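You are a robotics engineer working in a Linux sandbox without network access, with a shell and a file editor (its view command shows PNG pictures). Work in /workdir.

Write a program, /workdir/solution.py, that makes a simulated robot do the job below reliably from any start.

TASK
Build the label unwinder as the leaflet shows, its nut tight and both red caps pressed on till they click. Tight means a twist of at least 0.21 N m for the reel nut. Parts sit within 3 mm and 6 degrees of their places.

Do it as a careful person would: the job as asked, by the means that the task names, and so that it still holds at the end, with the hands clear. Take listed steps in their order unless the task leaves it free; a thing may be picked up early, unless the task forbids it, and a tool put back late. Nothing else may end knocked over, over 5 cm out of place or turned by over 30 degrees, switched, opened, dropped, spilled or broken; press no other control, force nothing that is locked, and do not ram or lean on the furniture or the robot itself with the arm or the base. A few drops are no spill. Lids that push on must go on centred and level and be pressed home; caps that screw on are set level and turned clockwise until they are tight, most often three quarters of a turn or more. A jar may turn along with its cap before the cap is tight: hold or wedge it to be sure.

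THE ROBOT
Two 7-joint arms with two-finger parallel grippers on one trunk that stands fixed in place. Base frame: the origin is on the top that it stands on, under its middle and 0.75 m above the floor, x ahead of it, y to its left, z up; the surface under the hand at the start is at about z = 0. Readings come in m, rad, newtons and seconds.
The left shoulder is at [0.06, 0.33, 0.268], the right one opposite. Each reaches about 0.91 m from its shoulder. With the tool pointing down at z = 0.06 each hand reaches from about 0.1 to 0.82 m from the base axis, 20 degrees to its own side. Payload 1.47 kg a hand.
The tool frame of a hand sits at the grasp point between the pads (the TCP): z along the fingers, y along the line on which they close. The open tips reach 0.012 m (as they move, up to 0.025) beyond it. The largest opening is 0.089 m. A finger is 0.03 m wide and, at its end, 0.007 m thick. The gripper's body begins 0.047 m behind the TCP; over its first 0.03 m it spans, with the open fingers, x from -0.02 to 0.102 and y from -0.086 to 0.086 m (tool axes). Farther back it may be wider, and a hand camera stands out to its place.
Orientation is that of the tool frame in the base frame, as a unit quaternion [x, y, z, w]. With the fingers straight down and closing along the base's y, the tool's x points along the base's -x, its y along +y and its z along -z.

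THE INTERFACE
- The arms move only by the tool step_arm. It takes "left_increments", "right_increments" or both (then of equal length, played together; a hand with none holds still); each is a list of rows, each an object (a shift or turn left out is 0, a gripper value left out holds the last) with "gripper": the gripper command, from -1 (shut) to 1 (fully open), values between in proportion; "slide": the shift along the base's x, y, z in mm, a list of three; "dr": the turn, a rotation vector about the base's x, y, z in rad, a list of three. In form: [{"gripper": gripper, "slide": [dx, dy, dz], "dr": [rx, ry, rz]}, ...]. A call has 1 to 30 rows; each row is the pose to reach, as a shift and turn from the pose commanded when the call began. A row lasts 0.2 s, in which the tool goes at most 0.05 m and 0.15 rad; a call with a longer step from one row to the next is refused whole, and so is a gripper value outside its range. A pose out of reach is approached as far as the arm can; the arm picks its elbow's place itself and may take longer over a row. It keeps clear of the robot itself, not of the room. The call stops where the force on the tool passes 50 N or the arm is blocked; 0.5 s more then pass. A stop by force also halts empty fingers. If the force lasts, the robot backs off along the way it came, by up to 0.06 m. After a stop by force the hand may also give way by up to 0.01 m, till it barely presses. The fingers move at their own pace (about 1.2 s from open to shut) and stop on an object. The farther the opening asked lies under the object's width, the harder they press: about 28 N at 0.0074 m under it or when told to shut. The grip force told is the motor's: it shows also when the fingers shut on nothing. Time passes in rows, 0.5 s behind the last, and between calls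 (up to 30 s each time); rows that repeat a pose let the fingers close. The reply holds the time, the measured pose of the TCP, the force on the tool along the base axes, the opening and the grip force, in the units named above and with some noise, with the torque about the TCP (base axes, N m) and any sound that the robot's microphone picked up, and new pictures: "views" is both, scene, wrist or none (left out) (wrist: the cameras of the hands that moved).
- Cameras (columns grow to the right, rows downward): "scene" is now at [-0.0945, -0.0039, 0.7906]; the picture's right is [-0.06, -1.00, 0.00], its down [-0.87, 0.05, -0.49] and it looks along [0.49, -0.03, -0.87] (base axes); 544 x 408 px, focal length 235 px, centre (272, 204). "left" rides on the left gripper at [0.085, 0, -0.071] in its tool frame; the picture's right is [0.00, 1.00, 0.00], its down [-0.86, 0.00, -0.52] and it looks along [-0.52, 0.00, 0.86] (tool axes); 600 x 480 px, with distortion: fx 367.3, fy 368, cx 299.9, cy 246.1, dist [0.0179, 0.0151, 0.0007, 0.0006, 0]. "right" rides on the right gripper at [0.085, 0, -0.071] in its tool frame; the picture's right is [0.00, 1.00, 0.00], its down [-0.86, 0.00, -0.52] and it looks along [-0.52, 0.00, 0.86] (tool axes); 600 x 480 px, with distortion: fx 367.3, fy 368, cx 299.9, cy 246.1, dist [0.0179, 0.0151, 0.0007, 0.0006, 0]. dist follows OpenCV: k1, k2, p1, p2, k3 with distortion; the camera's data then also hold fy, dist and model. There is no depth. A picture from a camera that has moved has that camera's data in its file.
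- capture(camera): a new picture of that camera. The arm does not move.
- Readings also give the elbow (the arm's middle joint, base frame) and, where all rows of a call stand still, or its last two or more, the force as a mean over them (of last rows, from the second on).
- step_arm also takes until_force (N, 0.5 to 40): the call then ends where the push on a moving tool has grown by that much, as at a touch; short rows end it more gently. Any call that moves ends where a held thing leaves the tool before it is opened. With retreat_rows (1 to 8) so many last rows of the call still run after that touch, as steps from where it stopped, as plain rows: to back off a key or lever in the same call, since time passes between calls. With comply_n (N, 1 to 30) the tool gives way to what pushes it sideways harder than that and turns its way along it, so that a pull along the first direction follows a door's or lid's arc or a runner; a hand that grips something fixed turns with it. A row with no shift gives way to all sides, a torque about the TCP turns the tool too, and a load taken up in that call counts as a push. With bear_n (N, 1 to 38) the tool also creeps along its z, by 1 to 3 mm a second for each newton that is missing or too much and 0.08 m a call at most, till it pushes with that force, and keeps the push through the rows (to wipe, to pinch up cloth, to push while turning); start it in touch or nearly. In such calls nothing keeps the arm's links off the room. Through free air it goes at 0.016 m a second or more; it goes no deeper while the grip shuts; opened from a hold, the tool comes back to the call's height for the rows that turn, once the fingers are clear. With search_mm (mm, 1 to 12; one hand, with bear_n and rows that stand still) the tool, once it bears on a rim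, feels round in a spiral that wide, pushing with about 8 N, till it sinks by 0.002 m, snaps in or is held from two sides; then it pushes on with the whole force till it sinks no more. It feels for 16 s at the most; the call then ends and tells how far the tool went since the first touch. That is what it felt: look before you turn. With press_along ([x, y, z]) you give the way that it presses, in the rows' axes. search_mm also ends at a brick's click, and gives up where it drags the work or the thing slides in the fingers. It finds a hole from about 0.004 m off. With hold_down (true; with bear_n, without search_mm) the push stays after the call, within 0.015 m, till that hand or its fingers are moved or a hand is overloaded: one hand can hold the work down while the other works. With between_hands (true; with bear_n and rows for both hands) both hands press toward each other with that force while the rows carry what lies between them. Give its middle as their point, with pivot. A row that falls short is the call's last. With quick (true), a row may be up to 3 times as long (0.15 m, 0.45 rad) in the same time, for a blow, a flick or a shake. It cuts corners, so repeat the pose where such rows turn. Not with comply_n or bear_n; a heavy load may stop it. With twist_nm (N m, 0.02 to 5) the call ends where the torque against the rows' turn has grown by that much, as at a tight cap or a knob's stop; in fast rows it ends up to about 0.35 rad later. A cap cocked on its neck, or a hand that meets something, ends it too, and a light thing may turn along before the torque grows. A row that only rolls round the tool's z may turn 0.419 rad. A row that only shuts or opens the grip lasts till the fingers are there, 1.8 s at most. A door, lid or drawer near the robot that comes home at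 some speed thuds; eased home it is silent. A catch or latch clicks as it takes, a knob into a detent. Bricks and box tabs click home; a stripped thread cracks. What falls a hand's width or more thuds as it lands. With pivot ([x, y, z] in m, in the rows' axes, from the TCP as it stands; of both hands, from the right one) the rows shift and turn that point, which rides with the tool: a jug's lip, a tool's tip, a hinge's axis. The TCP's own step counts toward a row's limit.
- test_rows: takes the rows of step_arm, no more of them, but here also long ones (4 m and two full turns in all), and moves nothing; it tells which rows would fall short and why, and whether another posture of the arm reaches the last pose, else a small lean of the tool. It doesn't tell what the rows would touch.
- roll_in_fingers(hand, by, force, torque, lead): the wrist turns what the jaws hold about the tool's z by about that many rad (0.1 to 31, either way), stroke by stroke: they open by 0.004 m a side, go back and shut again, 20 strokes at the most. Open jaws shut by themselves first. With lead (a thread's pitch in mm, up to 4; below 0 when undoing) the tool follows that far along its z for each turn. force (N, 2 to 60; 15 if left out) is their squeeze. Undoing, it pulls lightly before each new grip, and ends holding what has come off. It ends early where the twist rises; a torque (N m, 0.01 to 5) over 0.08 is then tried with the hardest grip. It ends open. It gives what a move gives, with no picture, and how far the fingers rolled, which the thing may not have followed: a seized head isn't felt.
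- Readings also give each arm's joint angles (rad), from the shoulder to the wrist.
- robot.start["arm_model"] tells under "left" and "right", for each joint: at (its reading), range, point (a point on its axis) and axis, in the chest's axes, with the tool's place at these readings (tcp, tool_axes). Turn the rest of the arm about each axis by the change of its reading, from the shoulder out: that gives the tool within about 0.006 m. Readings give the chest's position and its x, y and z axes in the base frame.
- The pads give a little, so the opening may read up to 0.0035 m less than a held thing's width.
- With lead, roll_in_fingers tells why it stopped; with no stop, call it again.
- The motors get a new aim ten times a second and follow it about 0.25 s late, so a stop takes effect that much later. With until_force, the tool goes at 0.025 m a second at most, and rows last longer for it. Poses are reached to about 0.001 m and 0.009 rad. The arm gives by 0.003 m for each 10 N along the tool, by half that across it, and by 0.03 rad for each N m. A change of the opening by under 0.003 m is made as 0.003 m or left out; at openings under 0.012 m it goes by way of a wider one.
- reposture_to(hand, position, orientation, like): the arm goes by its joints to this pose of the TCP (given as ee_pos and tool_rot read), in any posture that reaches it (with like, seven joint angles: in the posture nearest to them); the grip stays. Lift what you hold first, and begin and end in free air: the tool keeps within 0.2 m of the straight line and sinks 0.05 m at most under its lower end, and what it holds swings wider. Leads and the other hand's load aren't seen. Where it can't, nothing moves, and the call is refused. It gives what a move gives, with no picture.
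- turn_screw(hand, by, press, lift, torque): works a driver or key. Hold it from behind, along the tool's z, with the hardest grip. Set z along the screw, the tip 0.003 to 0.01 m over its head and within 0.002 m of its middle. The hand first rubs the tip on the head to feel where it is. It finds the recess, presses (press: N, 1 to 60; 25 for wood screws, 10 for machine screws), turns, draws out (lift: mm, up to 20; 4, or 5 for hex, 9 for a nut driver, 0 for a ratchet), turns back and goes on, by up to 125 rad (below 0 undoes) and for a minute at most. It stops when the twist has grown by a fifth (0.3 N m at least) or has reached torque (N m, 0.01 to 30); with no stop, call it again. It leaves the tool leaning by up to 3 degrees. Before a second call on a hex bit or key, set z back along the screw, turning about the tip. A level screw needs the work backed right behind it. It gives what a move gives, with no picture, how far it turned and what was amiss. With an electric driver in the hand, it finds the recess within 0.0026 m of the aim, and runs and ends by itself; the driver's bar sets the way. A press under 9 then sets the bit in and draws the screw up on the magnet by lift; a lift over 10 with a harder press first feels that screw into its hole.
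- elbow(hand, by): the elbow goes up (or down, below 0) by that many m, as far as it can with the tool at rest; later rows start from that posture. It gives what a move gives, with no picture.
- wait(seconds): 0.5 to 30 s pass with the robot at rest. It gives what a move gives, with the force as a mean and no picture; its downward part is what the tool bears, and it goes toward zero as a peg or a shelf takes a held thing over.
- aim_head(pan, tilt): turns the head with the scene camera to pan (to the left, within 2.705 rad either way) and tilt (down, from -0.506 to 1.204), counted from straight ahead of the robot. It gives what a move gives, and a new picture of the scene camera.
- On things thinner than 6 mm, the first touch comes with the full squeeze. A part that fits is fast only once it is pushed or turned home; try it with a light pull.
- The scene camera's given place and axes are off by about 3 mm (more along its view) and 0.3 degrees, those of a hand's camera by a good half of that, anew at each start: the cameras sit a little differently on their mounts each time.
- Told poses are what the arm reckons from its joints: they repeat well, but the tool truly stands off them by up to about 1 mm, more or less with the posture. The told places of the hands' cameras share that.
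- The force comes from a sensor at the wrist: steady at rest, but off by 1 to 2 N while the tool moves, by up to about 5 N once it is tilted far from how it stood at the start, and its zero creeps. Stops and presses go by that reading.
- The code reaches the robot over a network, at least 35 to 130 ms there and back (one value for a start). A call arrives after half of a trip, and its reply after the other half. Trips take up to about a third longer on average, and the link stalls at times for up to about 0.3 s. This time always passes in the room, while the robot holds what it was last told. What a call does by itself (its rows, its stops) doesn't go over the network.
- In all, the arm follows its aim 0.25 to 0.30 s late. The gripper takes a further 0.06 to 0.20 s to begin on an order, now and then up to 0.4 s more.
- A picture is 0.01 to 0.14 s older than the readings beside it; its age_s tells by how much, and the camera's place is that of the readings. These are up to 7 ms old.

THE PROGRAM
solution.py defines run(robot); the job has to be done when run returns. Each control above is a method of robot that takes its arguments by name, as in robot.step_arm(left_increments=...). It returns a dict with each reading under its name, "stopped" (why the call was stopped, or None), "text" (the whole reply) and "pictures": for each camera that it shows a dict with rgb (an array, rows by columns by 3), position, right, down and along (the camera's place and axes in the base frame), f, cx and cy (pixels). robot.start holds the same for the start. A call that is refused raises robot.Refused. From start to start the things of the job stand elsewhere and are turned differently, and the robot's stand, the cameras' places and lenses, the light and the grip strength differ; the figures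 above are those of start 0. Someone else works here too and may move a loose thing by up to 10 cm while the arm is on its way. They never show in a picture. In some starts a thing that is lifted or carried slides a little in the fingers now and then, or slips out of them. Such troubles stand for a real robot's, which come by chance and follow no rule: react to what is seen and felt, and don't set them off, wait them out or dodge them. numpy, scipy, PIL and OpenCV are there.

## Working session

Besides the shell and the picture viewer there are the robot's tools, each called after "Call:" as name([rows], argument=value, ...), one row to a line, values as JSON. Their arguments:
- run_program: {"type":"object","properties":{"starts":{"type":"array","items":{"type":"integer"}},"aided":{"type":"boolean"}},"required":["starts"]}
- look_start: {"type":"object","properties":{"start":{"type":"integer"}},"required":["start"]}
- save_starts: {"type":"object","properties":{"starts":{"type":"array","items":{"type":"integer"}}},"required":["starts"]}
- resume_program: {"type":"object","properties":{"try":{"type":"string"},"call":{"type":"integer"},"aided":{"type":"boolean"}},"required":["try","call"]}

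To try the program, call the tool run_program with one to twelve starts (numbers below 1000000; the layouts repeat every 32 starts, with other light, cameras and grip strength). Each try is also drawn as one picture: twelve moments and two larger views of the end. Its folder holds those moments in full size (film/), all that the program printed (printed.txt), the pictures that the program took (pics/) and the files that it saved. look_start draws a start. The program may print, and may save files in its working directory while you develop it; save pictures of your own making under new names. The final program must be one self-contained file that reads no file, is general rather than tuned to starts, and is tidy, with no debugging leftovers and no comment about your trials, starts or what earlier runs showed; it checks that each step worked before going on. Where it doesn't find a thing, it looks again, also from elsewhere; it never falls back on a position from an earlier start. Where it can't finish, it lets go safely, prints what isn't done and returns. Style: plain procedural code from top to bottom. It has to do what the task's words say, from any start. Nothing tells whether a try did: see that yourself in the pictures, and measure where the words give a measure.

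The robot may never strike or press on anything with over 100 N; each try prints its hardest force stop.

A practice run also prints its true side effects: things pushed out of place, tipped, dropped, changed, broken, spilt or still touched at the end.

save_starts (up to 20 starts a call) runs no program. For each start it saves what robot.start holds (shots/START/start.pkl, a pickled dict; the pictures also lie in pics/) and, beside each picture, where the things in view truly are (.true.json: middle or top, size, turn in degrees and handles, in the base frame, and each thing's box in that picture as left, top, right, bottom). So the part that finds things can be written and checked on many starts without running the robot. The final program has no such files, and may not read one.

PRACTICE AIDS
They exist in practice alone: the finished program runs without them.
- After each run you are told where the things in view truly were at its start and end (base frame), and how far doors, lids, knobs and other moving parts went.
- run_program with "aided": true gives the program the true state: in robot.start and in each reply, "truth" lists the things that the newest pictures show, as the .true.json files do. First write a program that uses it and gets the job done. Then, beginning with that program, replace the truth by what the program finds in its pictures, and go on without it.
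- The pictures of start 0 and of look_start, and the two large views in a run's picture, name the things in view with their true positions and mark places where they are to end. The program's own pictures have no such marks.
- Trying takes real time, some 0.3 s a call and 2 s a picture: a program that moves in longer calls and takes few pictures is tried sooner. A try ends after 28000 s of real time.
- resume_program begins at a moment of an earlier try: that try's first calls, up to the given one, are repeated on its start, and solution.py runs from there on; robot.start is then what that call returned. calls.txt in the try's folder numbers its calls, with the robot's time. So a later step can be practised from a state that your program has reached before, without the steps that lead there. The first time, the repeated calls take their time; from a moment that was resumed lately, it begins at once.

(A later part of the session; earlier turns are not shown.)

```bash
cd /workdir && cat src/a_basic.py src/b_shapes.py src/c_kin.py src/d_move.py
```

```text
"""Builds the label unwinder: bush, disc, roll, disc, nut, two rollers, two caps and the peel plate."""
import functools

import cv2
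import numpy as np
from scipy.spatial.transform import Rotation

HANDS = ("left", "right")
UP = np.array([0.0, 0.0, 1.0])

# What is known at the moment: the robot, its last readings and the things found so far.
state = {}


class Trouble(Exception):
    """A step did not work."""


# ---------------------------------------------------------------- geometry

def unit(v):
    v = np.asarray(v, float)
    return v / np.maximum(np.linalg.norm(v, axis=-1, keepdims=True), 1e-12)


def length(v):
    return np.linalg.norm(v, axis=-1)


def turn(vector):
    return Rotation.from_rotvec(vector).as_matrix()


def turn_between(start, end):
    return Rotation.from_matrix(end @ np.swapaxes(start, -1, -2)).as_rotvec()


def wrap(angle):
    return (angle + np.pi) % (2 * np.pi) - np.pi


def heading(angle):
    return np.stack([np.cos(angle), np.sin(angle), np.zeros_like(angle)], -1)


def bearing(v):
    return np.arctan2(v[..., 1], v[..., 0])


def apply(matrices, vectors):
    return np.einsum("...ij,...j->...i", matrices, vectors)


def hand_frame(yaw, lean=0.0):
    """The tool pointing down with its camera towards yaw; a positive lean raises the camera's side."""
    side = heading(yaw)
    x = np.cos(lean) * side + np.sin(lean) * UP
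    z = np.sin(lean) * side - np.cos(lean) * UP
    return np.column_stack([x, np.cross(z, x), z])


def frame_along(axis):
    """A frame whose z is the axis and whose y is level (or a frame for each row of axes)."""
    z = unit(axis)
    y = heading(bearing(z) + np.pi / 2)
    return np.stack([np.cross(y, z), y, z], -1)


def box(low, high):
    low, high = np.array(low, float), np.array(high, float)
    return dict(centre=(low + high) / 2, frame=np.eye(3), half=(high - low) / 2, round=False)


def drum(radius, low, high, x=0.0, y=0.0):
    return dict(box([x - radius, y - radius, low], [x + radius, y + radius, high]), round=True)


def rod(start, end, radius):
    start, end = np.array(start, float), np.array(end, float)
    half = np.array([radius, radius, length(end - start) / 2])
    return dict(centre=(start + end) / 2, frame=frame_along(end - start), half=half, round=True)


def placed(solids, place, frame):
    return [dict(s, centre=place + frame @ s["centre"], frame=frame @ s["frame"]) for s in solids]


def distance_to(points, solids):
    """The distance of each point from the nearest solid, negative inside."""
    nearest = np.full(points.shape[:-1], 1.0)
    for solid in solids:
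        local = np.abs((points - solid["centre"]) @ solid["frame"])
        if solid["round"]:
            local = np.stack([np.hypot(local[..., 0], local[..., 1]), local[..., 2]], -1) - solid["half"][1:]
        else:
            local = local - solid["half"]
        nearest = np.minimum(nearest, length(np.maximum(local, 0)) + np.minimum(local.max(-1), 0))
    return nearest


def hidden(eye, points, solids, shrink=0.0003):
    """Whether a solid stands between the eye and each point."""
    blocked = np.zeros(np.broadcast_shapes(np.shape(eye), points.shape)[:-1], bool)
    for solid in solids:
        half = solid["half"] - shrink
        start = (eye - solid["centre"]) @ solid["frame"]
        ray = (points - eye) @ solid["frame"] + 1e-12
        first, second = (-half - start) / ray, (half - start) / ray
        enter, leave = np.minimum(first, second).max(-1), np.maximum(first, second).min(-1)
        if solid["round"]:
            a = np.sum(ray[..., :2] ** 2, -1)
            b = np.sum(ray[..., :2] * start[..., :2], -1)
            root = np.sqrt(np.maximum(b * b - a * (np.sum(start[..., :2] ** 2, -1) - half[0] ** 2), 0))
            enter, leave = np.maximum(enter, (-b - root) / a), np.minimum(leave, (-b + root) / a)
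        blocked |= (enter < leave) & (enter < 1) & (leave > 0)
    return blocked


# ---------------------------------------------------------------- the things of the job (m, in their own axes)

BOARD_TOP = 0.008
BASE_TOP = 0.016
SPINDLE = np.array([-0.050, 0.0, 0.108])
PINS = np.array([[0.060, -0.022, 0.082], [0.035, 0.032, 0.082]])
SLOT = np.array([0.100, 0.029, 0.034])
PLATE_IN_RACK = np.array([0.060, 0.040, 0.038])
LEAFLET_SLOPE = np.arctan2(0.265, 0.185)

BOARDS = ("reel board", "guide board")

SHAPES = {
    "bush": [drum(0.016, -0.006, 0.006)],
    "disc": [drum(0.048, -0.0105, -0.0075), drum(0.012, -0.0075, 0.0105)],
    "roll": [drum(0.028, -0.021, 0.021)],
    "nut": [drum(0.0095, -0.008, -0.003), drum(0.0138, -0.003, 0.008)],
    "roller": [drum(0.010, -0.0275, 0.0275)],
    "cap": [drum(0.008, -0.008, 0.006)],
    "plate": [box([-0.002, -0.022, -0.030], [0.002, 0.022, 0.030])],
    "base": [box([-0.115, -0.065, 0.0075], [0.115, 0.065, 0.0145]),
             drum(0.0039, BASE_TOP, 0.094, *SPINDLE[:2]), drum(0.003, 0.094, 0.1086, *SPINDLE[:2]),
             drum(0.0028, BASE_TOP, 0.0808, *PINS[0, :2]), drum(0.0028, BASE_TOP, 0.0808, *PINS[1, :2]),
             box(SLOT - [0.0077, 0.0268, SLOT[2] - BASE_TOP], SLOT + [0.0077, 0.0268, 0])],
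    "reel board": [box([-0.120, -0.095, 0], [0.120, 0.095, BOARD_TOP])],
    "guide board": [box([-0.090, -0.075, 0], [0.090, 0.075, BOARD_TOP]),
                    drum(0.0024, BOARD_TOP, 0.024, -0.055, 0.040), drum(0.0024, BOARD_TOP, 0.024, 0.0, 0.040),
                    box([0.0514, 0.0123, BOARD_TOP], [0.0568, 0.0677, 0.0218]),
                    box([0.0632, 0.0123, BOARD_TOP], [0.0686, 0.0677, 0.0218])],
    "leaflet": placed([box([-0.21, 0, -0.16], [0.21, 0.32, 0])], 0.0055 * UP, turn([LEAFLET_SLOPE, 0, 0])),
}

# Edges that lie within a face: bores, the roll's core and the slots.
OPENINGS = {
    "bush": [drum(0.0044, z, z) for z in (-0.006, 0.006)],
    "disc": [drum(0.0044, z, z) for z in (-0.0105, 0.0105)],
    "roll": [drum(0.0126, z, z) for z in (-0.021, 0.021)],
    "nut": [drum(0.0041, z, z) for z in (-0.008, 0.008)],
    "roller": [drum(0.0034, z, z) for z in (-0.0275, 0.0275)],
    "cap": [drum(0.003, -0.008, -0.008)],
    "base": [box(SLOT - [0.00265, 0.0226, 0], SLOT + [0.00265, 0.0226, 0])],
}

TABLE = box([-2, -2, -1], [2, 2, 0])
SHOULDERS = {"left": np.array([0.06, 0.33, 0.268]), "right": np.array([0.06, -0.33, 0.268])}
HEAD = box([-0.17, -0.07, 0.70], [-0.05, 0.07, 0.85])
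TRUNK = [drum(0.053, 0, 0.08), box([-0.11, -0.026, 0.075], [0.072, 0.026, 0.11]),
         rod([0, 0, 0.11], [-0.107, 0, 0.70], 0.022),
         drum(0.065, 0, 0.30, *SHOULDERS["left"][:2]), drum(0.065, 0, 0.30, *SHOULDERS["right"][:2])]


def thing(kind, place, frame, **more):
    return dict(kind=kind, place=np.array(place, float), frame=frame, **more)


def body(item):
    return placed(SHAPES[item["kind"]], item["place"], item["frame"])


def point_of(item, local):
    return item["place"] + item["frame"] @ local


def known(kind):
    return [item for item in state["things"] if item["kind"] == kind]


def others(skip):
    return [item for item in state["things"] if not any(item is other for other in skip)]


def bodies(skip=()):
    return [solid for item in others(skip) for solid in body(item)]


def within(solids, middle, radius):
    return [solid for solid in solids if distance_to(middle, [solid]) < radius]


def covers(skip, middle, radius):
    """The solids round a place that may stand in front of something: all but the flat boards."""
    standing = [solid for item in others(skip) for solid in body(item)[item["kind"] in BOARDS:]]
    return within(standing + TRUNK, middle, radius)


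def walls():
    """The room closes in behind the leaflet and to the right of the work."""
    for leaflet in known("leaflet"):
        def local(point):
            return (point - leaflet["place"]) @ leaflet["frame"]
        back = max(0.17, local(SHOULDERS["left"])[1] + 0.125)
        right = max([local(SHOULDERS["right"])[0] + 0.24] + [local(t["place"])[0] + 0.13 for t in state["things"]])
        return placed([box([-2, back, 0], [2, 2, 2]), box([right, -2, 0], [2, 2, 2])],
                      leaflet["place"], leaflet["frame"])
    return []


# ---------------------------------------------------------------- the arms as a model

def chain(hand, joints):
    """For rows of joint angles: the TCP, the tool's axes, and each joint's point and axis."""
    model = state["arm_model"][hand]
    joints = np.atleast_2d(joints)
    rot = np.tile(np.eye(3), (len(joints), 1, 1))
    shift = np.tile(state["chest"], (len(joints), 1))
    points, axes = [], []
    for point, axis, change in zip(np.array(model["point"]), unit(model["axis"]), (joints - model["at"]).T):
        points.append(rot @ point + shift)
        axes.append(rot @ axis)
        rot = rot @ turn(change[:, None] * axis)
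        shift = points[-1] - rot @ point
    tool_axes = Rotation.from_matrix(np.array(model["tool_axes"]).T).as_matrix()
    return rot @ model["tcp"] + shift, rot @ tool_axes, np.stack(points, 1), np.stack(axes, 1)


def converge(hand, joints, places, frames, rounds, free=np.ones(7)):
    """Least-change joint steps towards the poses, as the arm itself takes them. Also gives the miss."""
    joints = np.array(np.atleast_2d(joints), float)
    for _ in range(rounds):
        tcp, rot, points, axes = chain(hand, joints)
        miss = np.concatenate([places - tcp, turn_between(rot, frames)], 1)
        jacobian = np.concatenate([np.cross(axes, tcp[:, None] - points), axes], 2) * free[:, None]
        normal = np.swapaxes(jacobian, 1, 2) @ jacobian + 1e-5 * np.eye(6)
        step = (jacobian @ np.linalg.solve(normal, miss[..., None]))[..., 0]
        joints += step / np.maximum(1, np.abs(step).max(1, keepdims=True) / 0.4)
    return joints, length(miss)


def elbow_up(hand, places, frames):
    """Joint angles with the elbow on top for each pose; nan where there are none."""
    places = np.atleast_2d(places)
    frames = np.reshape(frames, (-1, 3, 3))
    _, _, points, axes = chain(hand, np.zeros(7))
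    joints = np.tile([0.0, 0.0, 0.0, 2.0, 0.0, np.pi - 2.0, 0.0], (len(places), 1))
    joints[:, 0] = bearing(places - 0.25 * frames[:, :, 2] - points[0, 0]) * axes[0, 0, 2]
    _, rot, _, axes = chain(hand, joints)
    joints[:, 6] = np.sum(turn_between(rot, frames) * axes[:, 6], 1)
    joints, miss = converge(hand, joints, places, frames, 14, np.array([1, 1, 0, 1, 1, 1, 1.0]))
    joints[:, 6] = wrap(joints[:, 6])
    joints[miss > 1e-3] = np.nan
    return joints


def comfortable(joints, wrist_room=0.0):
    """Postures well inside the joints' ranges, where the elbow has no cause to swing out."""
    low = np.array([-2.8, -1.25, -2.8, 0.65, -2.6, 0.15, -2.85 + wrist_room])
    high = np.array([2.8, 1.7, 2.8, 3.07, 2.6, 2.9, 2.85 - wrist_room])
    return np.all((joints > low) & (joints < high), -1)


def tip_reach(opening):
    """How far the fingertips stand out beyond the TCP; they move on an arc."""
    return np.sqrt(0.055 ** 2 - (opening / 2 - 0.010) ** 2) - 0.030


def hand_balls(opening):
    """The hand as balls in the tool's axes: rows of x, y, z and radius."""
    tip, half = tip_reach(opening), opening / 2
    finger = [[x, half + 0.0035, tip - z, 0.0035] for x in np.linspace(-0.0115, 0.0115, 5) for z in (0.0035, 0.0085)]
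    finger += [[x, half + y, tip - 0.001, 0.001] for x in (-0.014, 0.014) for y in (0.001, 0.006)]
    finger += [[x, half + 0.007, tip - z, 0.007] for x in (-0.008, 0, 0.008) for z in (0.016, 0.024, 0.032, 0.040)]
    knuckle = np.array([0, half + 0.012, tip - 0.053, 0.015])
    link = np.array([0, 0.038 + 0.82 * half, -0.054 - 0.7 * half, 0.015])
    finger += [knuckle, (knuckle + link) / 2, link, [0, 0.033, -0.069, 0.022], [0, 0.016, -0.10, 0.04]]
    middle = [[0, 0, -0.069, 0.022], [0.04, 0, -0.072, 0.024], [0.08, 0, -0.074, 0.026],
              [0, 0, -0.14, 0.05], [0, 0, -0.19, 0.05], [0, 0, -0.247, 0.055]]
    return np.vstack([finger, np.array(finger) * [1, -1, 1, 1], middle])


@functools.cache
def skin(kind):
    """Points on the outside of a part, in its own axes."""
    points = []
    for solid in SHAPES[kind]:
        if solid["round"]:
            ring = heading(np.linspace(0, 2 * np.pi, 8 + int(solid["half"][0] / 0.002), endpoint=False))
        else:
            ring = np.array([[x, y, 0] for x in (-1, 1) for y in np.linspace(-1, 1, 5)])
        for level in np.linspace(-1, 1, 2 + int(solid["half"][2] / 0.006)):
            points.append(solid["centre"] + (ring + level * UP) * solid["half"])
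    return np.vstack(points)


def load_balls(load):
    """A held part, whose place and frame are given in the tool's axes, as balls without size."""
    points = load["place"] + skin(load["kind"]) @ load["frame"].T
    return np.column_stack([points, np.zeros(len(points))])


def carried_balls(hand):
    balls = hand_balls(state["reading"][hand + "_opening"])
    load = state["load"][hand]
    return np.vstack([balls, load_balls(load)]) if load else balls


def balls_gap(places, frames, balls, solids):
    centres = places[..., None, :] + balls[:, :3] @ np.swapaxes(frames, -1, -2)
    return (distance_to(centres, solids) - balls[:, 3]).min(-1)


def obstacles(hand, skip=()):
    """All that this hand must keep off: the table, the things, the walls, the trunk and the other arm."""
    other = HANDS[hand == "left"]
    tcp, rot, points, _ = (value[0] for value in chain(other, joints_of(other)))
    motor = tcp - 0.28 * rot[:, 2]
    arm = [rod(points[1], points[3], 0.09), rod(points[3], points[5], 0.09), rod(motor, tcp, 0.09)]
    return [TABLE] + bodies(skip) + walls() + TRUNK + [HEAD] + arm


def arm_gap(hand, joints, balls, solids):
    """The least distance of arm, hand and load from the solids, for each row of joint angles."""
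    tcp, rot, points, _ = chain(hand, joints)
    elbow, wrist = points[:, 3], points[:, 5]
    links = np.stack([elbow + share * (wrist - elbow) for share in (0, 0.25, 0.5, 0.75, 1)], 1)
    gap = (distance_to(links, solids) - [0.10, 0.10, 0.085, 0.07, 0.065]).min(-1)
    return np.minimum(gap, balls_gap(tcp, rot, balls, solids))


def postures(hand, places, frames, balls, solids, wrist_room=0.0):
    """The elbow-up posture for each pose and its gap from the solids; the gap is -1 where there is none."""
    joints = elbow_up(hand, places, frames)
    gaps = np.full(len(joints), -1.0)
    fine = comfortable(joints, wrist_room)
    if fine.any():
        gaps[fine] = arm_gap(hand, joints[fine], balls, solids)
    return joints, gaps


# ---------------------------------------------------------------- moving

FULL_OPENING = 0.0887
PARKED = np.array([0.6, -0.18, 0.0, 0.7, 0.0, np.pi - 0.52])


def command(name, **arguments):
    reply = getattr(state["robot"], name)(**arguments)
    if "left_ee_pos" in reply:
        state["reading"] = reply
    return reply


def joints_of(hand):
    return np.array(state["reading"][hand + "_joint angles"])


def pose_of(hand):
    reading = state["reading"]
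    return np.array(reading[hand + "_ee_pos"]), Rotation.from_quat(reading[hand + "_tool_rot"]).as_matrix()


def opening_of(hand):
    return state["reading"][hand + "_opening"]


def play(hand, rows, **options):
    return command("step_arm", **{hand + "_increments": rows}, **options)


def shift(hand, offset, spin=(0, 0, 0), step=0.03, rest=0, **options):
    """Moves the tool by an offset and a turn, in rows of at most `step`, with some rows at rest behind them."""
    count = int(np.clip(np.ceil(max(length(offset) / step, length(spin) / 0.12)), 1, 30 - rest))
    shares = np.minimum(np.arange(1, count + rest + 1) / count, 1)
    rows = [dict(slide=(1000 * share * np.array(offset)).tolist(), dr=(share * np.array(spin)).tolist())
            for share in shares]
    return play(hand, rows, **options)


def glide(hand, place, frame, **options):
    """Moves the tool straight to a pose."""
    now, facing = pose_of(hand)
    return shift(hand, place - now, turn_between(facing, frame), **options)


def set_opening(hand, opening):
    return play(hand, [dict(gripper=float(np.clip(2 * opening / FULL_OPENING - 1, -1, 1)))])


def raised(hand, joints, height):
    tcp, rot, _, _ = chain(hand, joints)
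    return converge(hand, joints, tcp + max(0, height - tcp[0, 2]) * UP, rot, 8)[0][0]


def route(hand, goal):
    """Postures to pass through on the way to the goal, so that nothing is touched; None if there is no way."""
    start, balls, solids = joints_of(hand), carried_balls(hand), obstacles(hand)
    ends = arm_gap(hand, np.array([start, goal]), balls, solids)
    low = chain(hand, np.array([start, goal]))[0][:, 2]
    ways = [[]]
    for height in (low.max() + 0.001, low.max() + 0.05, 0.2, 0.27, 0.35):
        over_start, over_goal = raised(hand, start, height), raised(hand, goal, height)
        ways += [[over_start], [over_goal], [over_start, over_goal]]
    over_start, over_goal = raised(hand, start, 0.25), raised(hand, goal, 0.25)
    for middle in ([0.6, -0.2, 0, 2.1, 0, np.pi - 1.9], [0.1, -0.2, 0, 2.1, 0, np.pi - 1.9], PARKED):
        middle = np.append(middle, (start[6] + goal[6]) / 2)
        ways += [[middle], [over_start, middle], [middle, over_goal], [over_start, middle, over_goal]]
    for way in ways:
        stops = [start] + way + [goal]
        path = np.vstack([np.linspace(a, b, 4 + int(np.abs(b - a).max() / 0.04)) for a, b in zip(stops, stops[1:])])
        tcp = chain(hand, path)[0]
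        leeway = np.minimum(ends[0] + 0.2 * length(tcp - tcp[0]), ends[1] + 0.2 * length(tcp - tcp[-1]))
        if all(map(comfortable, way)) and np.all(arm_gap(hand, path, balls, solids) > np.minimum(leeway - 0.003, 0.02)):
            return way + [goal]
    return None


def swing(hand, goal):
    """Goes by the joints straight to a posture, in two halves if the tool's path bulges."""
    start = joints_of(hand)
    tcp, rot, _, _ = chain(hand, np.linspace(start, goal, 9))
    if np.abs(goal - start).max() < 0.01:
        return
    if length(tcp - np.linspace(tcp[0], tcp[-1], 9)).max() > 0.15 or tcp[:, 2].min() < tcp[[0, -1], 2].min() - 0.035:
        swing(hand, (start + goal) / 2)
    reply = command("reposture_to", hand=hand, position=tcp[-1].tolist(),
                    orientation=Rotation.from_matrix(rot[-1]).as_quat().tolist(), like=goal.tolist())
    if reply["stopped"] or length(pose_of(hand)[0] - tcp[-1]) > 0.01:
        raise Trouble(f"the {hand} arm did not get through: {reply['stopped']}")


def travel(hand, goal):
    way = route(hand, goal)
    if way is None:
        raise Trouble(f"no clear way for the {hand} arm")
    for stop in way:
        swing(hand, stop)


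def park(hand):
    """Folds the arm upright, out of the other arm's way and out of the head's view."""
    if np.abs(joints_of(hand)[:6] - PARKED).max() > 0.15:
        travel(hand, np.append(PARKED, np.clip(joints_of(hand)[6], -2.7, 2.7)))
```

```bash
cd /workdir && cat src/e_see.py src/f_find.py
```

```text
# ---------------------------------------------------------------- pictures and their colours

def project(picture, points):
    """The pixels at which points show, and their depths."""
    local = (points - picture["position"]) @ picture["axes"]
    depth = np.maximum(local[..., 2], 0.005)
    return local[..., :2] / depth[..., None] * picture["f"] + picture["centre"], depth


def rays(picture, stride):
    """The direction of sight for every so many pixels."""
    rows, columns = picture["clear"].shape
    pixels = np.stack(np.meshgrid(np.arange(stride // 2, columns, stride), np.arange(stride // 2, rows, stride)), -1)
    flat = (pixels - picture["centre"]) / picture["f"]
    return np.concatenate([flat, np.ones_like(flat[..., :1])], -1) @ picture["axes"].T


def on_table(picture, stride):
    sight = rays(picture, stride)
    return picture["position"] - sight * picture["position"][2] / np.minimum(sight[..., 2:], -0.05)


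def sample(image, pixels):
    flat = pixels.reshape(-1, pixels.shape[-2], 2).astype(np.float32)
    values = np.concatenate([cv2.remap(image, flat[i:i + 30000], None, cv2.INTER_LINEAR)
                             for i in range(0, len(flat), 30000)])
    return values.reshape(pixels.shape[:-1] + image.shape[2:])


def mount(picture):
    """Sets the camera's place from the told one and what is known of its mount."""
    picture["position"] = picture["told"] + picture["axes"] @ state["mount"].get(picture["camera"], np.zeros(3))


def table_colour(picture, chroma):
    """The table's colour as this camera shows it; all other colours are judged against it."""
    ground = on_table(picture, 4)
    values = chroma[2::4, 2::4][(picture["clear"][2::4, 2::4] > 0) & (length(ground - [0.3, -0.05, 0]) < 0.45)]
    colour = state["table colour"].get(picture["camera"])
    if colour is None:
        counts, reds, blues = np.histogram2d(*values.T, 50, [(-0.3, 0.1), (-0.2, 0.2)])
        peak = np.unravel_index(cv2.GaussianBlur(counts, (0, 0), 1.2).argmax(), counts.shape)
        colour = state["table colour"][picture["camera"]] = np.array([reds[peak[0]], blues[peak[1]]]) + 0.004
    for _ in range(3):
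        close = values[length(values - colour) < 0.03]
        colour = (close.sum(0) + 300 * colour) / (len(close) + 300)
    return colour


def develop(camera, raw):
    """Makes a camera's picture ready for measuring: no distortion, the hand masked, colours balanced."""
    rgb = raw["rgb"].astype(np.float32)
    lens = np.array([[raw["f"], 0, raw["cx"]], [0, raw.get("fy", raw["f"]), raw["cy"]], [0, 0, 1]])
    plain = np.array([[raw["f"], 0, raw["cx"]], [0, raw["f"], raw["cy"]], [0, 0, 1]])
    maps = cv2.initUndistortRectifyMap(lens, np.array(raw.get("dist", np.zeros(5)), float), None, plain,
                                       rgb.shape[1::-1], cv2.CV_32FC1)
    rgb = cv2.remap(rgb, *maps, cv2.INTER_CUBIC, borderMode=cv2.BORDER_REPLICATE).clip(0, 255)
    axes = Rotation.from_matrix(np.column_stack([raw["right"], raw["down"], raw["along"]])).as_matrix()
    picture = dict(camera=camera, told=np.array(raw["position"]), axes=axes, f=raw["f"], lens=plain, maps={},
                   centre=plain[:2, 2], rgb=cv2.GaussianBlur(rgb, (0, 0), 0.7), clear=np.zeros(rgb.shape[:2], np.float32))
    mount(picture)
    picture["clear"][4:-4, 4:-4] = 1
    if camera in HANDS:
        tcp, frame = pose_of(camera)
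        picture["tool"] = (tcp, frame)
        balls = hand_balls(opening_of(camera))
        balls = balls[balls[:, 2] > -0.06]
        for pixel, depth, radius in zip(*project(picture, tcp + balls[:, :3] @ frame.T), balls[:, 3]):
            cv2.circle(picture["clear"], pixel.round().astype(int).tolist(),
                       int((radius + 0.003) / depth * picture["f"]), 0, -1)
    logs = np.log(cv2.GaussianBlur(rgb, (0, 0), 1.3 if camera in HANDS else 0.7) + 4)
    chroma = logs[..., [0, 2]] - logs[..., [1]]
    picture.update(light=logs.mean(2), chroma=(chroma - table_colour(picture, chroma)).astype(np.float32))
    return picture


def ramp(values, low, high):
    return np.clip((values - low) / (high - low), 0, 1)


def likeness(picture, material):
    """For each pixel, from 0 to 1, how much it looks like the material."""
    if material not in picture["maps"]:
        red, blue = picture["chroma"][..., 0], picture["chroma"][..., 1]

        def near(red_there, blue_there, radius):
            return ramp(np.hypot(red - red_there, blue - blue_there), 1.8 * radius, radius)

        if material == "table":
            value = near(0, 0, 0.03)
        elif material == "wood":
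            value = near(0.25, -0.29, 0.08)
        elif material == "grey":
            value = near(0.035, 0.075, 0.032)
        elif material == "white":
            value = np.maximum(near(0.09, -0.055, 0.038), near(0.13, -0.13, 0.038))
        elif material == "red":
            value = ramp(red, 0.38, 0.58) * ramp(blue + 0.6 * red, -0.1, 0.05)
        elif material == "teal":
            value = ramp(red, -0.08, -0.2)
        elif material == "brass":
            value = ramp(blue, -0.42, -0.58) * ramp(red + 0.5 * blue, 0.2, 0.1)
        else:
            size = 2 * int(0.022 * picture["f"] / picture["position"][2]) + 1
            darker = cv2.morphologyEx(picture["light"], cv2.MORPH_BLACKHAT, np.ones((size, size), np.uint8))
            value = np.maximum(ramp(darker, 0.15, 0.35) * near(0.07, 0.03, 0.11), near(0.08, 0.04, 0.022))
        picture["maps"][material] = value.astype(np.float32)
    return picture["maps"][material]


def open_view(picture, solids):
    """The pixels that show neither the hand nor one of the solids."""
    covered = hidden(picture["position"], on_table(picture, 4), solids, -0.004)
    return picture["clear"] * cv2.resize((~covered).astype(np.float32), picture["clear"].shape[::-1])


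# ---------------------------------------------------------------- rough search by colour

def layers(pictures, masks, material, corner, size, step, heights):
    """For level planes over the table: how much each spot looks like the material, as a mean of the pictures."""
    total, weight = np.zeros((2, len(heights), size, size), np.float32)
    for picture, mask in zip(pictures, masks):
        both = np.dstack([likeness(picture, material) * mask, mask])
        for i, height in enumerate(heights):
            plane = np.column_stack([[0, step, 0], [step, 0, 0], corner + height * UP - picture["position"]])
            warped = cv2.warpPerspective(both, picture["lens"] @ picture["axes"].T @ plane, (size, size),
                                         flags=cv2.INTER_LINEAR | cv2.WARP_INVERSE_MAP)
            total[i] += warped[..., 0]
            weight[i] += warped[..., 1]
    return (total + 0.002) / (weight + 0.01)


def sweep(pictures, masks, marks, poses, middle, radius, step):
    """Slides a pattern over the table within `radius` of the middle, once for each pose (height, frame).

    The marks are groups (material, points, weight). Gives the places tried and a score for each pose and place."""
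    reach = max(length(points).max() for _, points, _ in marks)
    rim, span = int(reach / step) + 2, 2 * int(radius / step) + 1
    corner = (middle - step * (rim + span // 2)) * [1, 1, 0]
    scores = np.zeros((len(poses), span, span), np.float32)
    for material, points, weight in marks:
        cells = np.round(np.array([points @ frame.T + height * UP for height, frame in poses]) / step).astype(int)
        levels, index = np.unique(cells[..., 2], return_inverse=True)
        volume = layers(pictures, masks, material, corner, span + 2 * rim, step, levels * step) * (weight / len(points))
        for score, spots, planes in zip(scores, cells + rim, index.reshape(len(poses), -1)):
            for (x, y, _), plane in zip(spots, planes):
                score += volume[plane, x:x + span, y:y + span]
    grid = np.stack(np.meshgrid(np.arange(span), np.arange(span), [0], indexing="ij"), -1)[:, :, 0]
    return corner + step * (grid + [rim, rim, 0]), scores


# ---------------------------------------------------------------- exact fit by edges

@functools.cache
def sharp_edges(kind):
    """Points on the rims and edges of a shape, with the direction of the edge at each."""
    points, tangents = [], []
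    for solid in SHAPES[kind] + OPENINGS.get(kind, []):
        half = solid["half"]
        sides = (-1, 1) if half[2] else (0,)
        if solid["round"]:
            angles = np.linspace(0, 2 * np.pi, 16 if half[0] < 0.006 else 48, endpoint=False)
            edges = [(heading(angles) + side * UP, heading(angles + np.pi / 2)) for side in sides]
        else:
            edges = []
            for axis in np.flatnonzero(half):
                along = np.eye(3)[axis]
                shares = np.linspace(-1, 1, 26 if half[axis] > 0.018 else 6)[1:-1, None]
                corners = {tuple([x, y, z] * (1 - along)) for x in (-1, 1) for y in (-1, 1) for z in sides}
                edges += [(corner + shares * along, np.tile(along, (len(shares), 1))) for corner in sorted(corners)]
        points += [solid["centre"] + (line * half) @ solid["frame"].T for line, _ in edges]
        tangents += [direction @ solid["frame"].T for _, direction in edges]
    return np.vstack(points), np.vstack(tangents)


def visible_edges(kind, eyes):
    """For each eye, given in the shape's axes: edge points, their directions, and which of them it sees."""
    points, tangents = ([np.broadcast_to(values, (len(eyes),) + values.shape)] for values in sharp_edges(kind))
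    for solid in SHAPES[kind]:
        if solid["round"]:
            radius, _, half = solid["half"]
            towards = eyes - solid["centre"]
            spread = np.arccos(np.minimum(1, radius / length(towards[:, :2])))
            levels = np.linspace(-half, half, 18 if half > 0.012 else 7 if half > 0.003 else 3)[1:-1, None] * UP
            for side in (-1, 1):
                points.append(solid["centre"] + radius * heading(bearing(towards) + side * spread)[:, None] + levels)
                tangents.append(np.broadcast_to(UP, points[-1].shape))
    points = np.concatenate(points, 1)
    return points, np.concatenate(tangents, 1), ~hidden(eyes[:, None], points, SHAPES[kind])


def match_edges(kind, places, frames, picture, reach, occluders):
    """Looks, for each pose, across every visible edge for the nearest clear step in the picture.

    Gives the edge points, how each one's pixel moves with it, its distance from the step (px),
    the step's strength from 0 to 1, and which points could be judged at all."""
    eye = picture["position"]
    points, tangents, seen = visible_edges(kind, apply(np.swapaxes(frames, 1, 2), eye - places))
    points = places[:, None] + points @ np.swapaxes(frames, 1, 2)
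    pixels, depth = project(picture, points)
    seen &= sample(picture["clear"], pixels) > 0.99
    seen[seen] = ~hidden(eye, points[seen], occluders)
    gradient, miss, strength = np.zeros(points.shape), np.zeros(seen.shape), np.zeros(seen.shape)
    if seen.any():
        along = unit(project(picture, points + 0.0005 * tangents @ np.swapaxes(frames, 1, 2))[0] - pixels)[seen]
        across, pixels = along[:, ::-1] * [1, -1], pixels[seen]
        pace = max(1, reach / 5)
        offsets = pace * np.arange(-np.ceil(reach / pace) - 2, np.ceil(reach / pace) + 3)
        line = pixels[:, None] + offsets[:, None] * across[:, None]
        profile = sum(sample(picture["rgb"], line + aside * along[:, None]) for aside in (-1.2, 0, 1.2)) / 3
        steps = length(profile[:, 2:] - profile[:, :-2]) / (profile.mean((1, 2))[:, None] + 25)
        before, here, after = steps[:, :-2], steps[:, 1:-1], steps[:, 2:]
        clear = ((here >= before) & (here > after)) * here ** 2 / (here ** 2 + (0.07 * pace ** 2) ** 2)
        best = np.arange(len(here)), (clear * np.exp(-(offsets[2:-2] / reach) ** 2)).argmax(1)
        bend = np.minimum(before[best] - 2 * here[best] + after[best], -1e-6)
        miss[seen] = offsets[2:-2][best[1]] + pace * np.clip(0.5 * (before[best] - after[best]) / bend, -0.5, 0.5)
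        strength[seen] = clear[best]
        inward = -np.sum(across * (pixels - picture["centre"]), 1, keepdims=True)
        gradient[seen] = np.hstack([picture["f"] * across, inward]) @ picture["axes"].T / depth[seen, None]
    return points, gradient, miss, strength, seen


def fit(kind, places, frames, pictures, leeway, occluders, reaches, nudges=0.0, enough=0.2):
    """Draws each pose, from a start that is nudged off it, onto the edges in the pictures.

    Leeway and nudges are six numbers: a shift and a turn. Each picture may be off by a little of its own.
    Gives the new places and frames and, from 0 to 1, how well the pictures bear out each pose;
    that takes at least the share `enough` of its edges in view."""
    places, first = np.reshape(places, (-1, 3)), np.reshape(frames, (-1, 3, 3))
    stiffness = 3 / np.square(list(leeway) + [0.0005] * 3 * len(pictures))
    change = np.zeros((len(places), len(stiffness)))
    change[:, :6] = nudges
    for reach in reaches:
        frames = turn(change[:, 3:6]) @ first
        normal, pull = np.tile(np.diag(stiffness), (len(places), 1, 1)), -stiffness * change
        found = tried = 0
        for i, picture in enumerate(pictures):
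            own = slice(6 + 3 * i, 9 + 3 * i)
            middles = places + change[:, :3] + change[:, own]
            points, gradient, miss, strength, seen = match_edges(kind, middles, frames, picture, reach, occluders)
            rows = np.zeros(seen.shape + stiffness.shape)
            rows[..., :3] = rows[..., own] = gradient
            rows[..., 3:6] = np.cross(points - middles[:, None], gradient)
            weighted = np.swapaxes(rows * (strength / (1 + (miss / max(0.7, reach / 2)) ** 2))[..., None], 1, 2)
            normal += weighted @ rows
            pull += apply(weighted, miss)
            found, tried = found + np.sum(strength * np.exp(-(miss / 1.2) ** 2), 1), tried + seen.sum(1)
        change += np.linalg.solve(normal, pull[..., None])[..., 0]
    shifts = change[:, :3] + change[:, 6:].reshape(len(places), -1, 3).mean(1)
    return places + shifts, turn(change[:, 3:6]) @ first, found / np.maximum(tried, enough * seen.shape[1])


def scatter(spread, count):
    """Nudges of up to `spread`; the first is none."""
    return np.random.default_rng(0).uniform(-1, 1, (count, 6)) * spread * (np.arange(count) > 0)[:, None]


def settle(item, pictures, leeway, spread, occluders, turns=(0,), count=12):
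    """Fits a thing from many starts round its supposed pose, and gives it with the pose that suits best."""
    frames = np.repeat(item["frame"] @ turn(np.outer(turns, UP)), count, 0)
    places, frames, support = fit(item["kind"], [item["place"]] * len(frames), frames, pictures, leeway, occluders,
                                  (8, 6, 4, 3, 2, 1.5, 1.5, 1.5), np.tile(scatter(spread, count), (len(turns), 1)))
    best = support.argmax()
    return dict(item, place=places[best], frame=frames[best], support=float(support[best]))


# ---------------------------------------------------------------- finding the fixtures

def outline(half_x, half_y, height):
    """Points along a level rectangle."""
    share = np.linspace(-1, 1, 9)[:-1]
    corners = np.concatenate([np.column_stack([share, -np.ones(8)]), np.column_stack([np.ones(8), share])])
    return np.column_stack([np.vstack([corners, -corners]) * [half_x, half_y], np.full(32, height)])


def fixture_marks(kind):
    """What colours to expect in and round the leaflet, a board or the base."""
    if kind == "leaflet":
        def sheet(across, up):
            return np.array([[a, u, 0] for a in across for u in up]) @ SHAPES[kind][0]["frame"].T + 0.0055 * UP
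        along = np.linspace(-0.2, 0.2, 15)
        border = np.vstack([sheet(along, [0.007]), sheet([-0.203, 0.203], np.linspace(0.02, 0.3, 10))])
        beside = np.vstack([sheet(along, [0]) - [0, 0.009, 0], sheet([-0.218, 0.218], [0.005, 0.02, 0.035, 0.05])])
        return [("white", border, 1), ("white", sheet(along, [0.08, 0.16, 0.24]), 0.5), ("table", beside, 1)]
    half_x, half_y, half_z = SHAPES[kind][0]["half"]
    top = SHAPES[kind][0]["centre"][2] + half_z
    inside = np.vstack([outline(half_x - 0.007, half_y - 0.007, top), outline(half_x / 2, half_y / 2, top)])
    around = outline(half_x + 0.010, half_y + 0.010, 0.0)
    if kind == "base":
        return [("grey", inside, 1), ("table", around, 0.5)]
    return [("wood", inside, 1), ("teal", inside, 1.2 if kind == "reel board" else -1),
            ("table", inside, -1), ("table", around, 0.6)]


def rough_fixture(kind, pictures, middle, radius, solids):
    """The best place and turn for the leaflet, a board or the base, by colour alone."""
    masks = [open_view(picture, solids) for picture in pictures]
    poses = [(0.0, turn(yaw * UP)) for yaw in np.radians(np.arange(-180 if kind == "leaflet" else 0, 180, 3))]
    places, scores = sweep(pictures, masks, fixture_marks(kind), poses, middle, radius, 0.004)
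    best = np.unravel_index(scores.argmax(), scores.shape)
    return thing(kind, places[best[1:]], poses[best[0]][1], support=float(scores[best]))


def exact_fixture(item, pictures, solids):
    """Refines a roughly known fixture, whichever way round it lies."""
    turns = np.pi * np.array({"leaflet": [0], "guide board": [0, 0.5, 1, 1.5]}.get(item["kind"], [0, 1]))
    return settle(item, pictures, [0.02, 0.02, 0.004, 0.004, 0.004, 0.1], [0.005, 0.005, 0.003, 0, 0, 0.02], solids, turns)


def calibrate(hand, pictures, sightings):
    """Finds how far the hand's camera sits off its told place, from where the base shows from several sides."""
    rows = [np.hstack([np.eye(3)[:, :2], -picture["axes"]]) for picture in pictures] + [0.1 * np.eye(5)[2:]]
    seen = [item["place"] - picture["position"] + picture["told"] for item, picture in zip(sightings, pictures)]
    solution = np.linalg.lstsq(np.vstack(rows), np.concatenate(seen + [np.zeros(3)]), rcond=None)[0]
    state["mount"][hand] = solution[2:]
    for picture in pictures:
        mount(picture)
    return np.append(solution[:2], 0)


# ---------------------------------------------------------------- finding the parts

MATERIALS = dict(bush="brass", disc="teal", roll="white", nut="black", roller="white", cap="red", base="black")


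def depth_below(kind, frames):
    """How far a part reaches below its middle when it is turned so."""
    return -(frames[..., 2, :] @ skin(kind).T).min(-1)


def rest_poses(kind):
    """Ways in which a part may stand, lean or lie on the table or a board: rows of height and frame."""
    rings = [(0, 1), (22, 8), (46, 10), (70, 14), (90, 16)]
    if kind in ("nut", "cap"):
        rings += [(120, 10), (150, 6), (180, 1)]
    axes = [np.sin(tilt) * heading(yaw) + np.cos(tilt) * UP for degrees, count in rings
            for tilt in [np.radians(degrees)] for yaw in np.arange(count) * 2 * np.pi / count]
    return [(depth_below(kind, frame) + floor, frame) for frame in frame_along(axes) for floor in (0, BOARD_TOP)]


def part_marks(kind):
    """Points within the part, which show its colour, and points round it, which don't."""
    solid = max(SHAPES[kind], key=lambda solid: solid["half"][0])
    radius, _, half = solid["half"]
    ring = heading(np.arange(10) * np.pi / 5)
    levels = np.linspace(-1, 1, 2 + int(half / 0.008)) * max(half - 0.002, 0)
    inside = np.vstack([solid["centre"] + (radius - 0.002) * ring + level * UP for level in levels])
    around = np.vstack([solid["centre"] + (radius + 0.008) * ring + level * UP for level in levels[[0, -1]]])
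    return [(MATERIALS[kind], inside, 1), (MATERIALS[kind], around, -0.7)]


def colour_match(kind, places, frames, pictures, masks):
    """How well the part's colour fills each pose in the pictures, from 0 to 1."""
    material, inside, _ = part_marks(kind)[0]
    total = weight = 0
    for picture, mask in zip(pictures, masks):
        pixels = project(picture, places[:, None] + inside @ np.swapaxes(frames, 1, 2))[0]
        total = total + sample(likeness(picture, material) * mask, pixels).sum(1)
        weight = weight + sample(mask, pixels).sum(1)
    return total / np.maximum(weight, 0.8 * len(inside))


def best_pose(kind, places, frames, pictures, masks, solids):
    """Fits a part from all these starts, then again from round the best of them."""
    nudges = 0.0
    for spread, count, reaches in ((0, 0, (12, 9, 7, 5, 3, 2)), (1, 10, (9, 7, 5, 4, 3, 2, 1.5)), (0.4, 4, (4, 3, 2, 1.5))):
        if count:
            places, frames = np.repeat(places[:4], count, 0), np.repeat(frames[:4], count, 0)
            nudges = np.tile(scatter(spread * np.repeat([0.004, 0.3], 3), count), (len(places) // count, 1))
        places, frames, support = fit(kind, places, frames, pictures, [0.01, 0.01, 0.004, 0.5, 0.5, 0.5],
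                                      solids, reaches, nudges, 0.6)
        support *= 0.4 + 0.6 * ramp(colour_match(kind, places, frames, pictures, masks), 0.1, 0.7)
        room = distance_to(places[:, None] + skin(kind) @ np.swapaxes(frames, 1, 2), [TABLE] + solids).min(1)
        support *= ramp(room, -0.008, -0.003) * (0.97 + 0.03 * frames[:, 2, 2])
        order = np.argsort(-support)
        places, frames = places[order], frames[order]
        if support.max() > 0.8:
            break
    return thing(kind, places[0], frames[0], support=float(support.max()))


def find_part(kind, pictures, middle, radius, skip=()):
    """The likeliest pose of a further such part within `radius` of the middle, with its support from 0 to 1."""
    alike = [item for item in others(skip) if MATERIALS.get(item["kind"]) == MATERIALS[kind] or item["kind"] == "leaflet"]
    masks = [open_view(picture, TRUNK + [solid for item in alike for solid in body(item)]) for picture in pictures]
    solids = covers(skip, middle, radius + 0.15)
    poses = rest_poses(kind)
    heights, frames = map(np.array, zip(*poses))
    places, scores = sweep(pictures, masks, part_marks(kind), poses, middle, radius, 0.003)
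    places, scores = places.reshape(-1, 3), scores.reshape(len(poses), -1)
    promise, best = scores.max(0), thing(kind, middle, np.eye(3), support=0.0)
    for _ in range(6):
        if best["support"] > 0.68 or promise.max() < max(0.12, 0.4 * scores.max()):
            break
        apart = length(places - places[promise.argmax()])
        near = np.flatnonzero(apart < 0.012)
        marks = scores[:, near].max(1)
        chosen = np.arange(0, len(poses), 2) + marks.reshape(-1, 2).argmax(1)
        chosen = np.union1d(chosen[marks[chosen] > marks.max() - 0.3], [0, 1])
        starts = places[near[scores[chosen][:, near].argmax(1)]] + heights[chosen, None] * UP
        best = max(best, best_pose(kind, starts, frames[chosen], pictures, masks, solids), key=lambda t: t["support"])
        promise[apart < 0.02] = 0
    return at_rest(best)


def at_rest(item):
    """Tidies a part's pose: a part with like ends has its axis upward, and one that is all but upright stands so."""
    axis = item["frame"][:, 2]
    if item["kind"] in ("bush", "roller") and axis[2] < 0:
        axis = -axis
    place = item["place"].copy()
    if axis[2] > np.cos(0.04):
        axis = UP
        floors = np.array([0, BOARD_TOP, BASE_TOP]) + depth_below(item["kind"], np.eye(3))
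        nearest = floors[np.abs(floors - place[2]).argmin()]
        place[2] = nearest if abs(nearest - place[2]) < 0.003 else place[2]
    return dict(item, place=place, frame=frame_along(axis))
```

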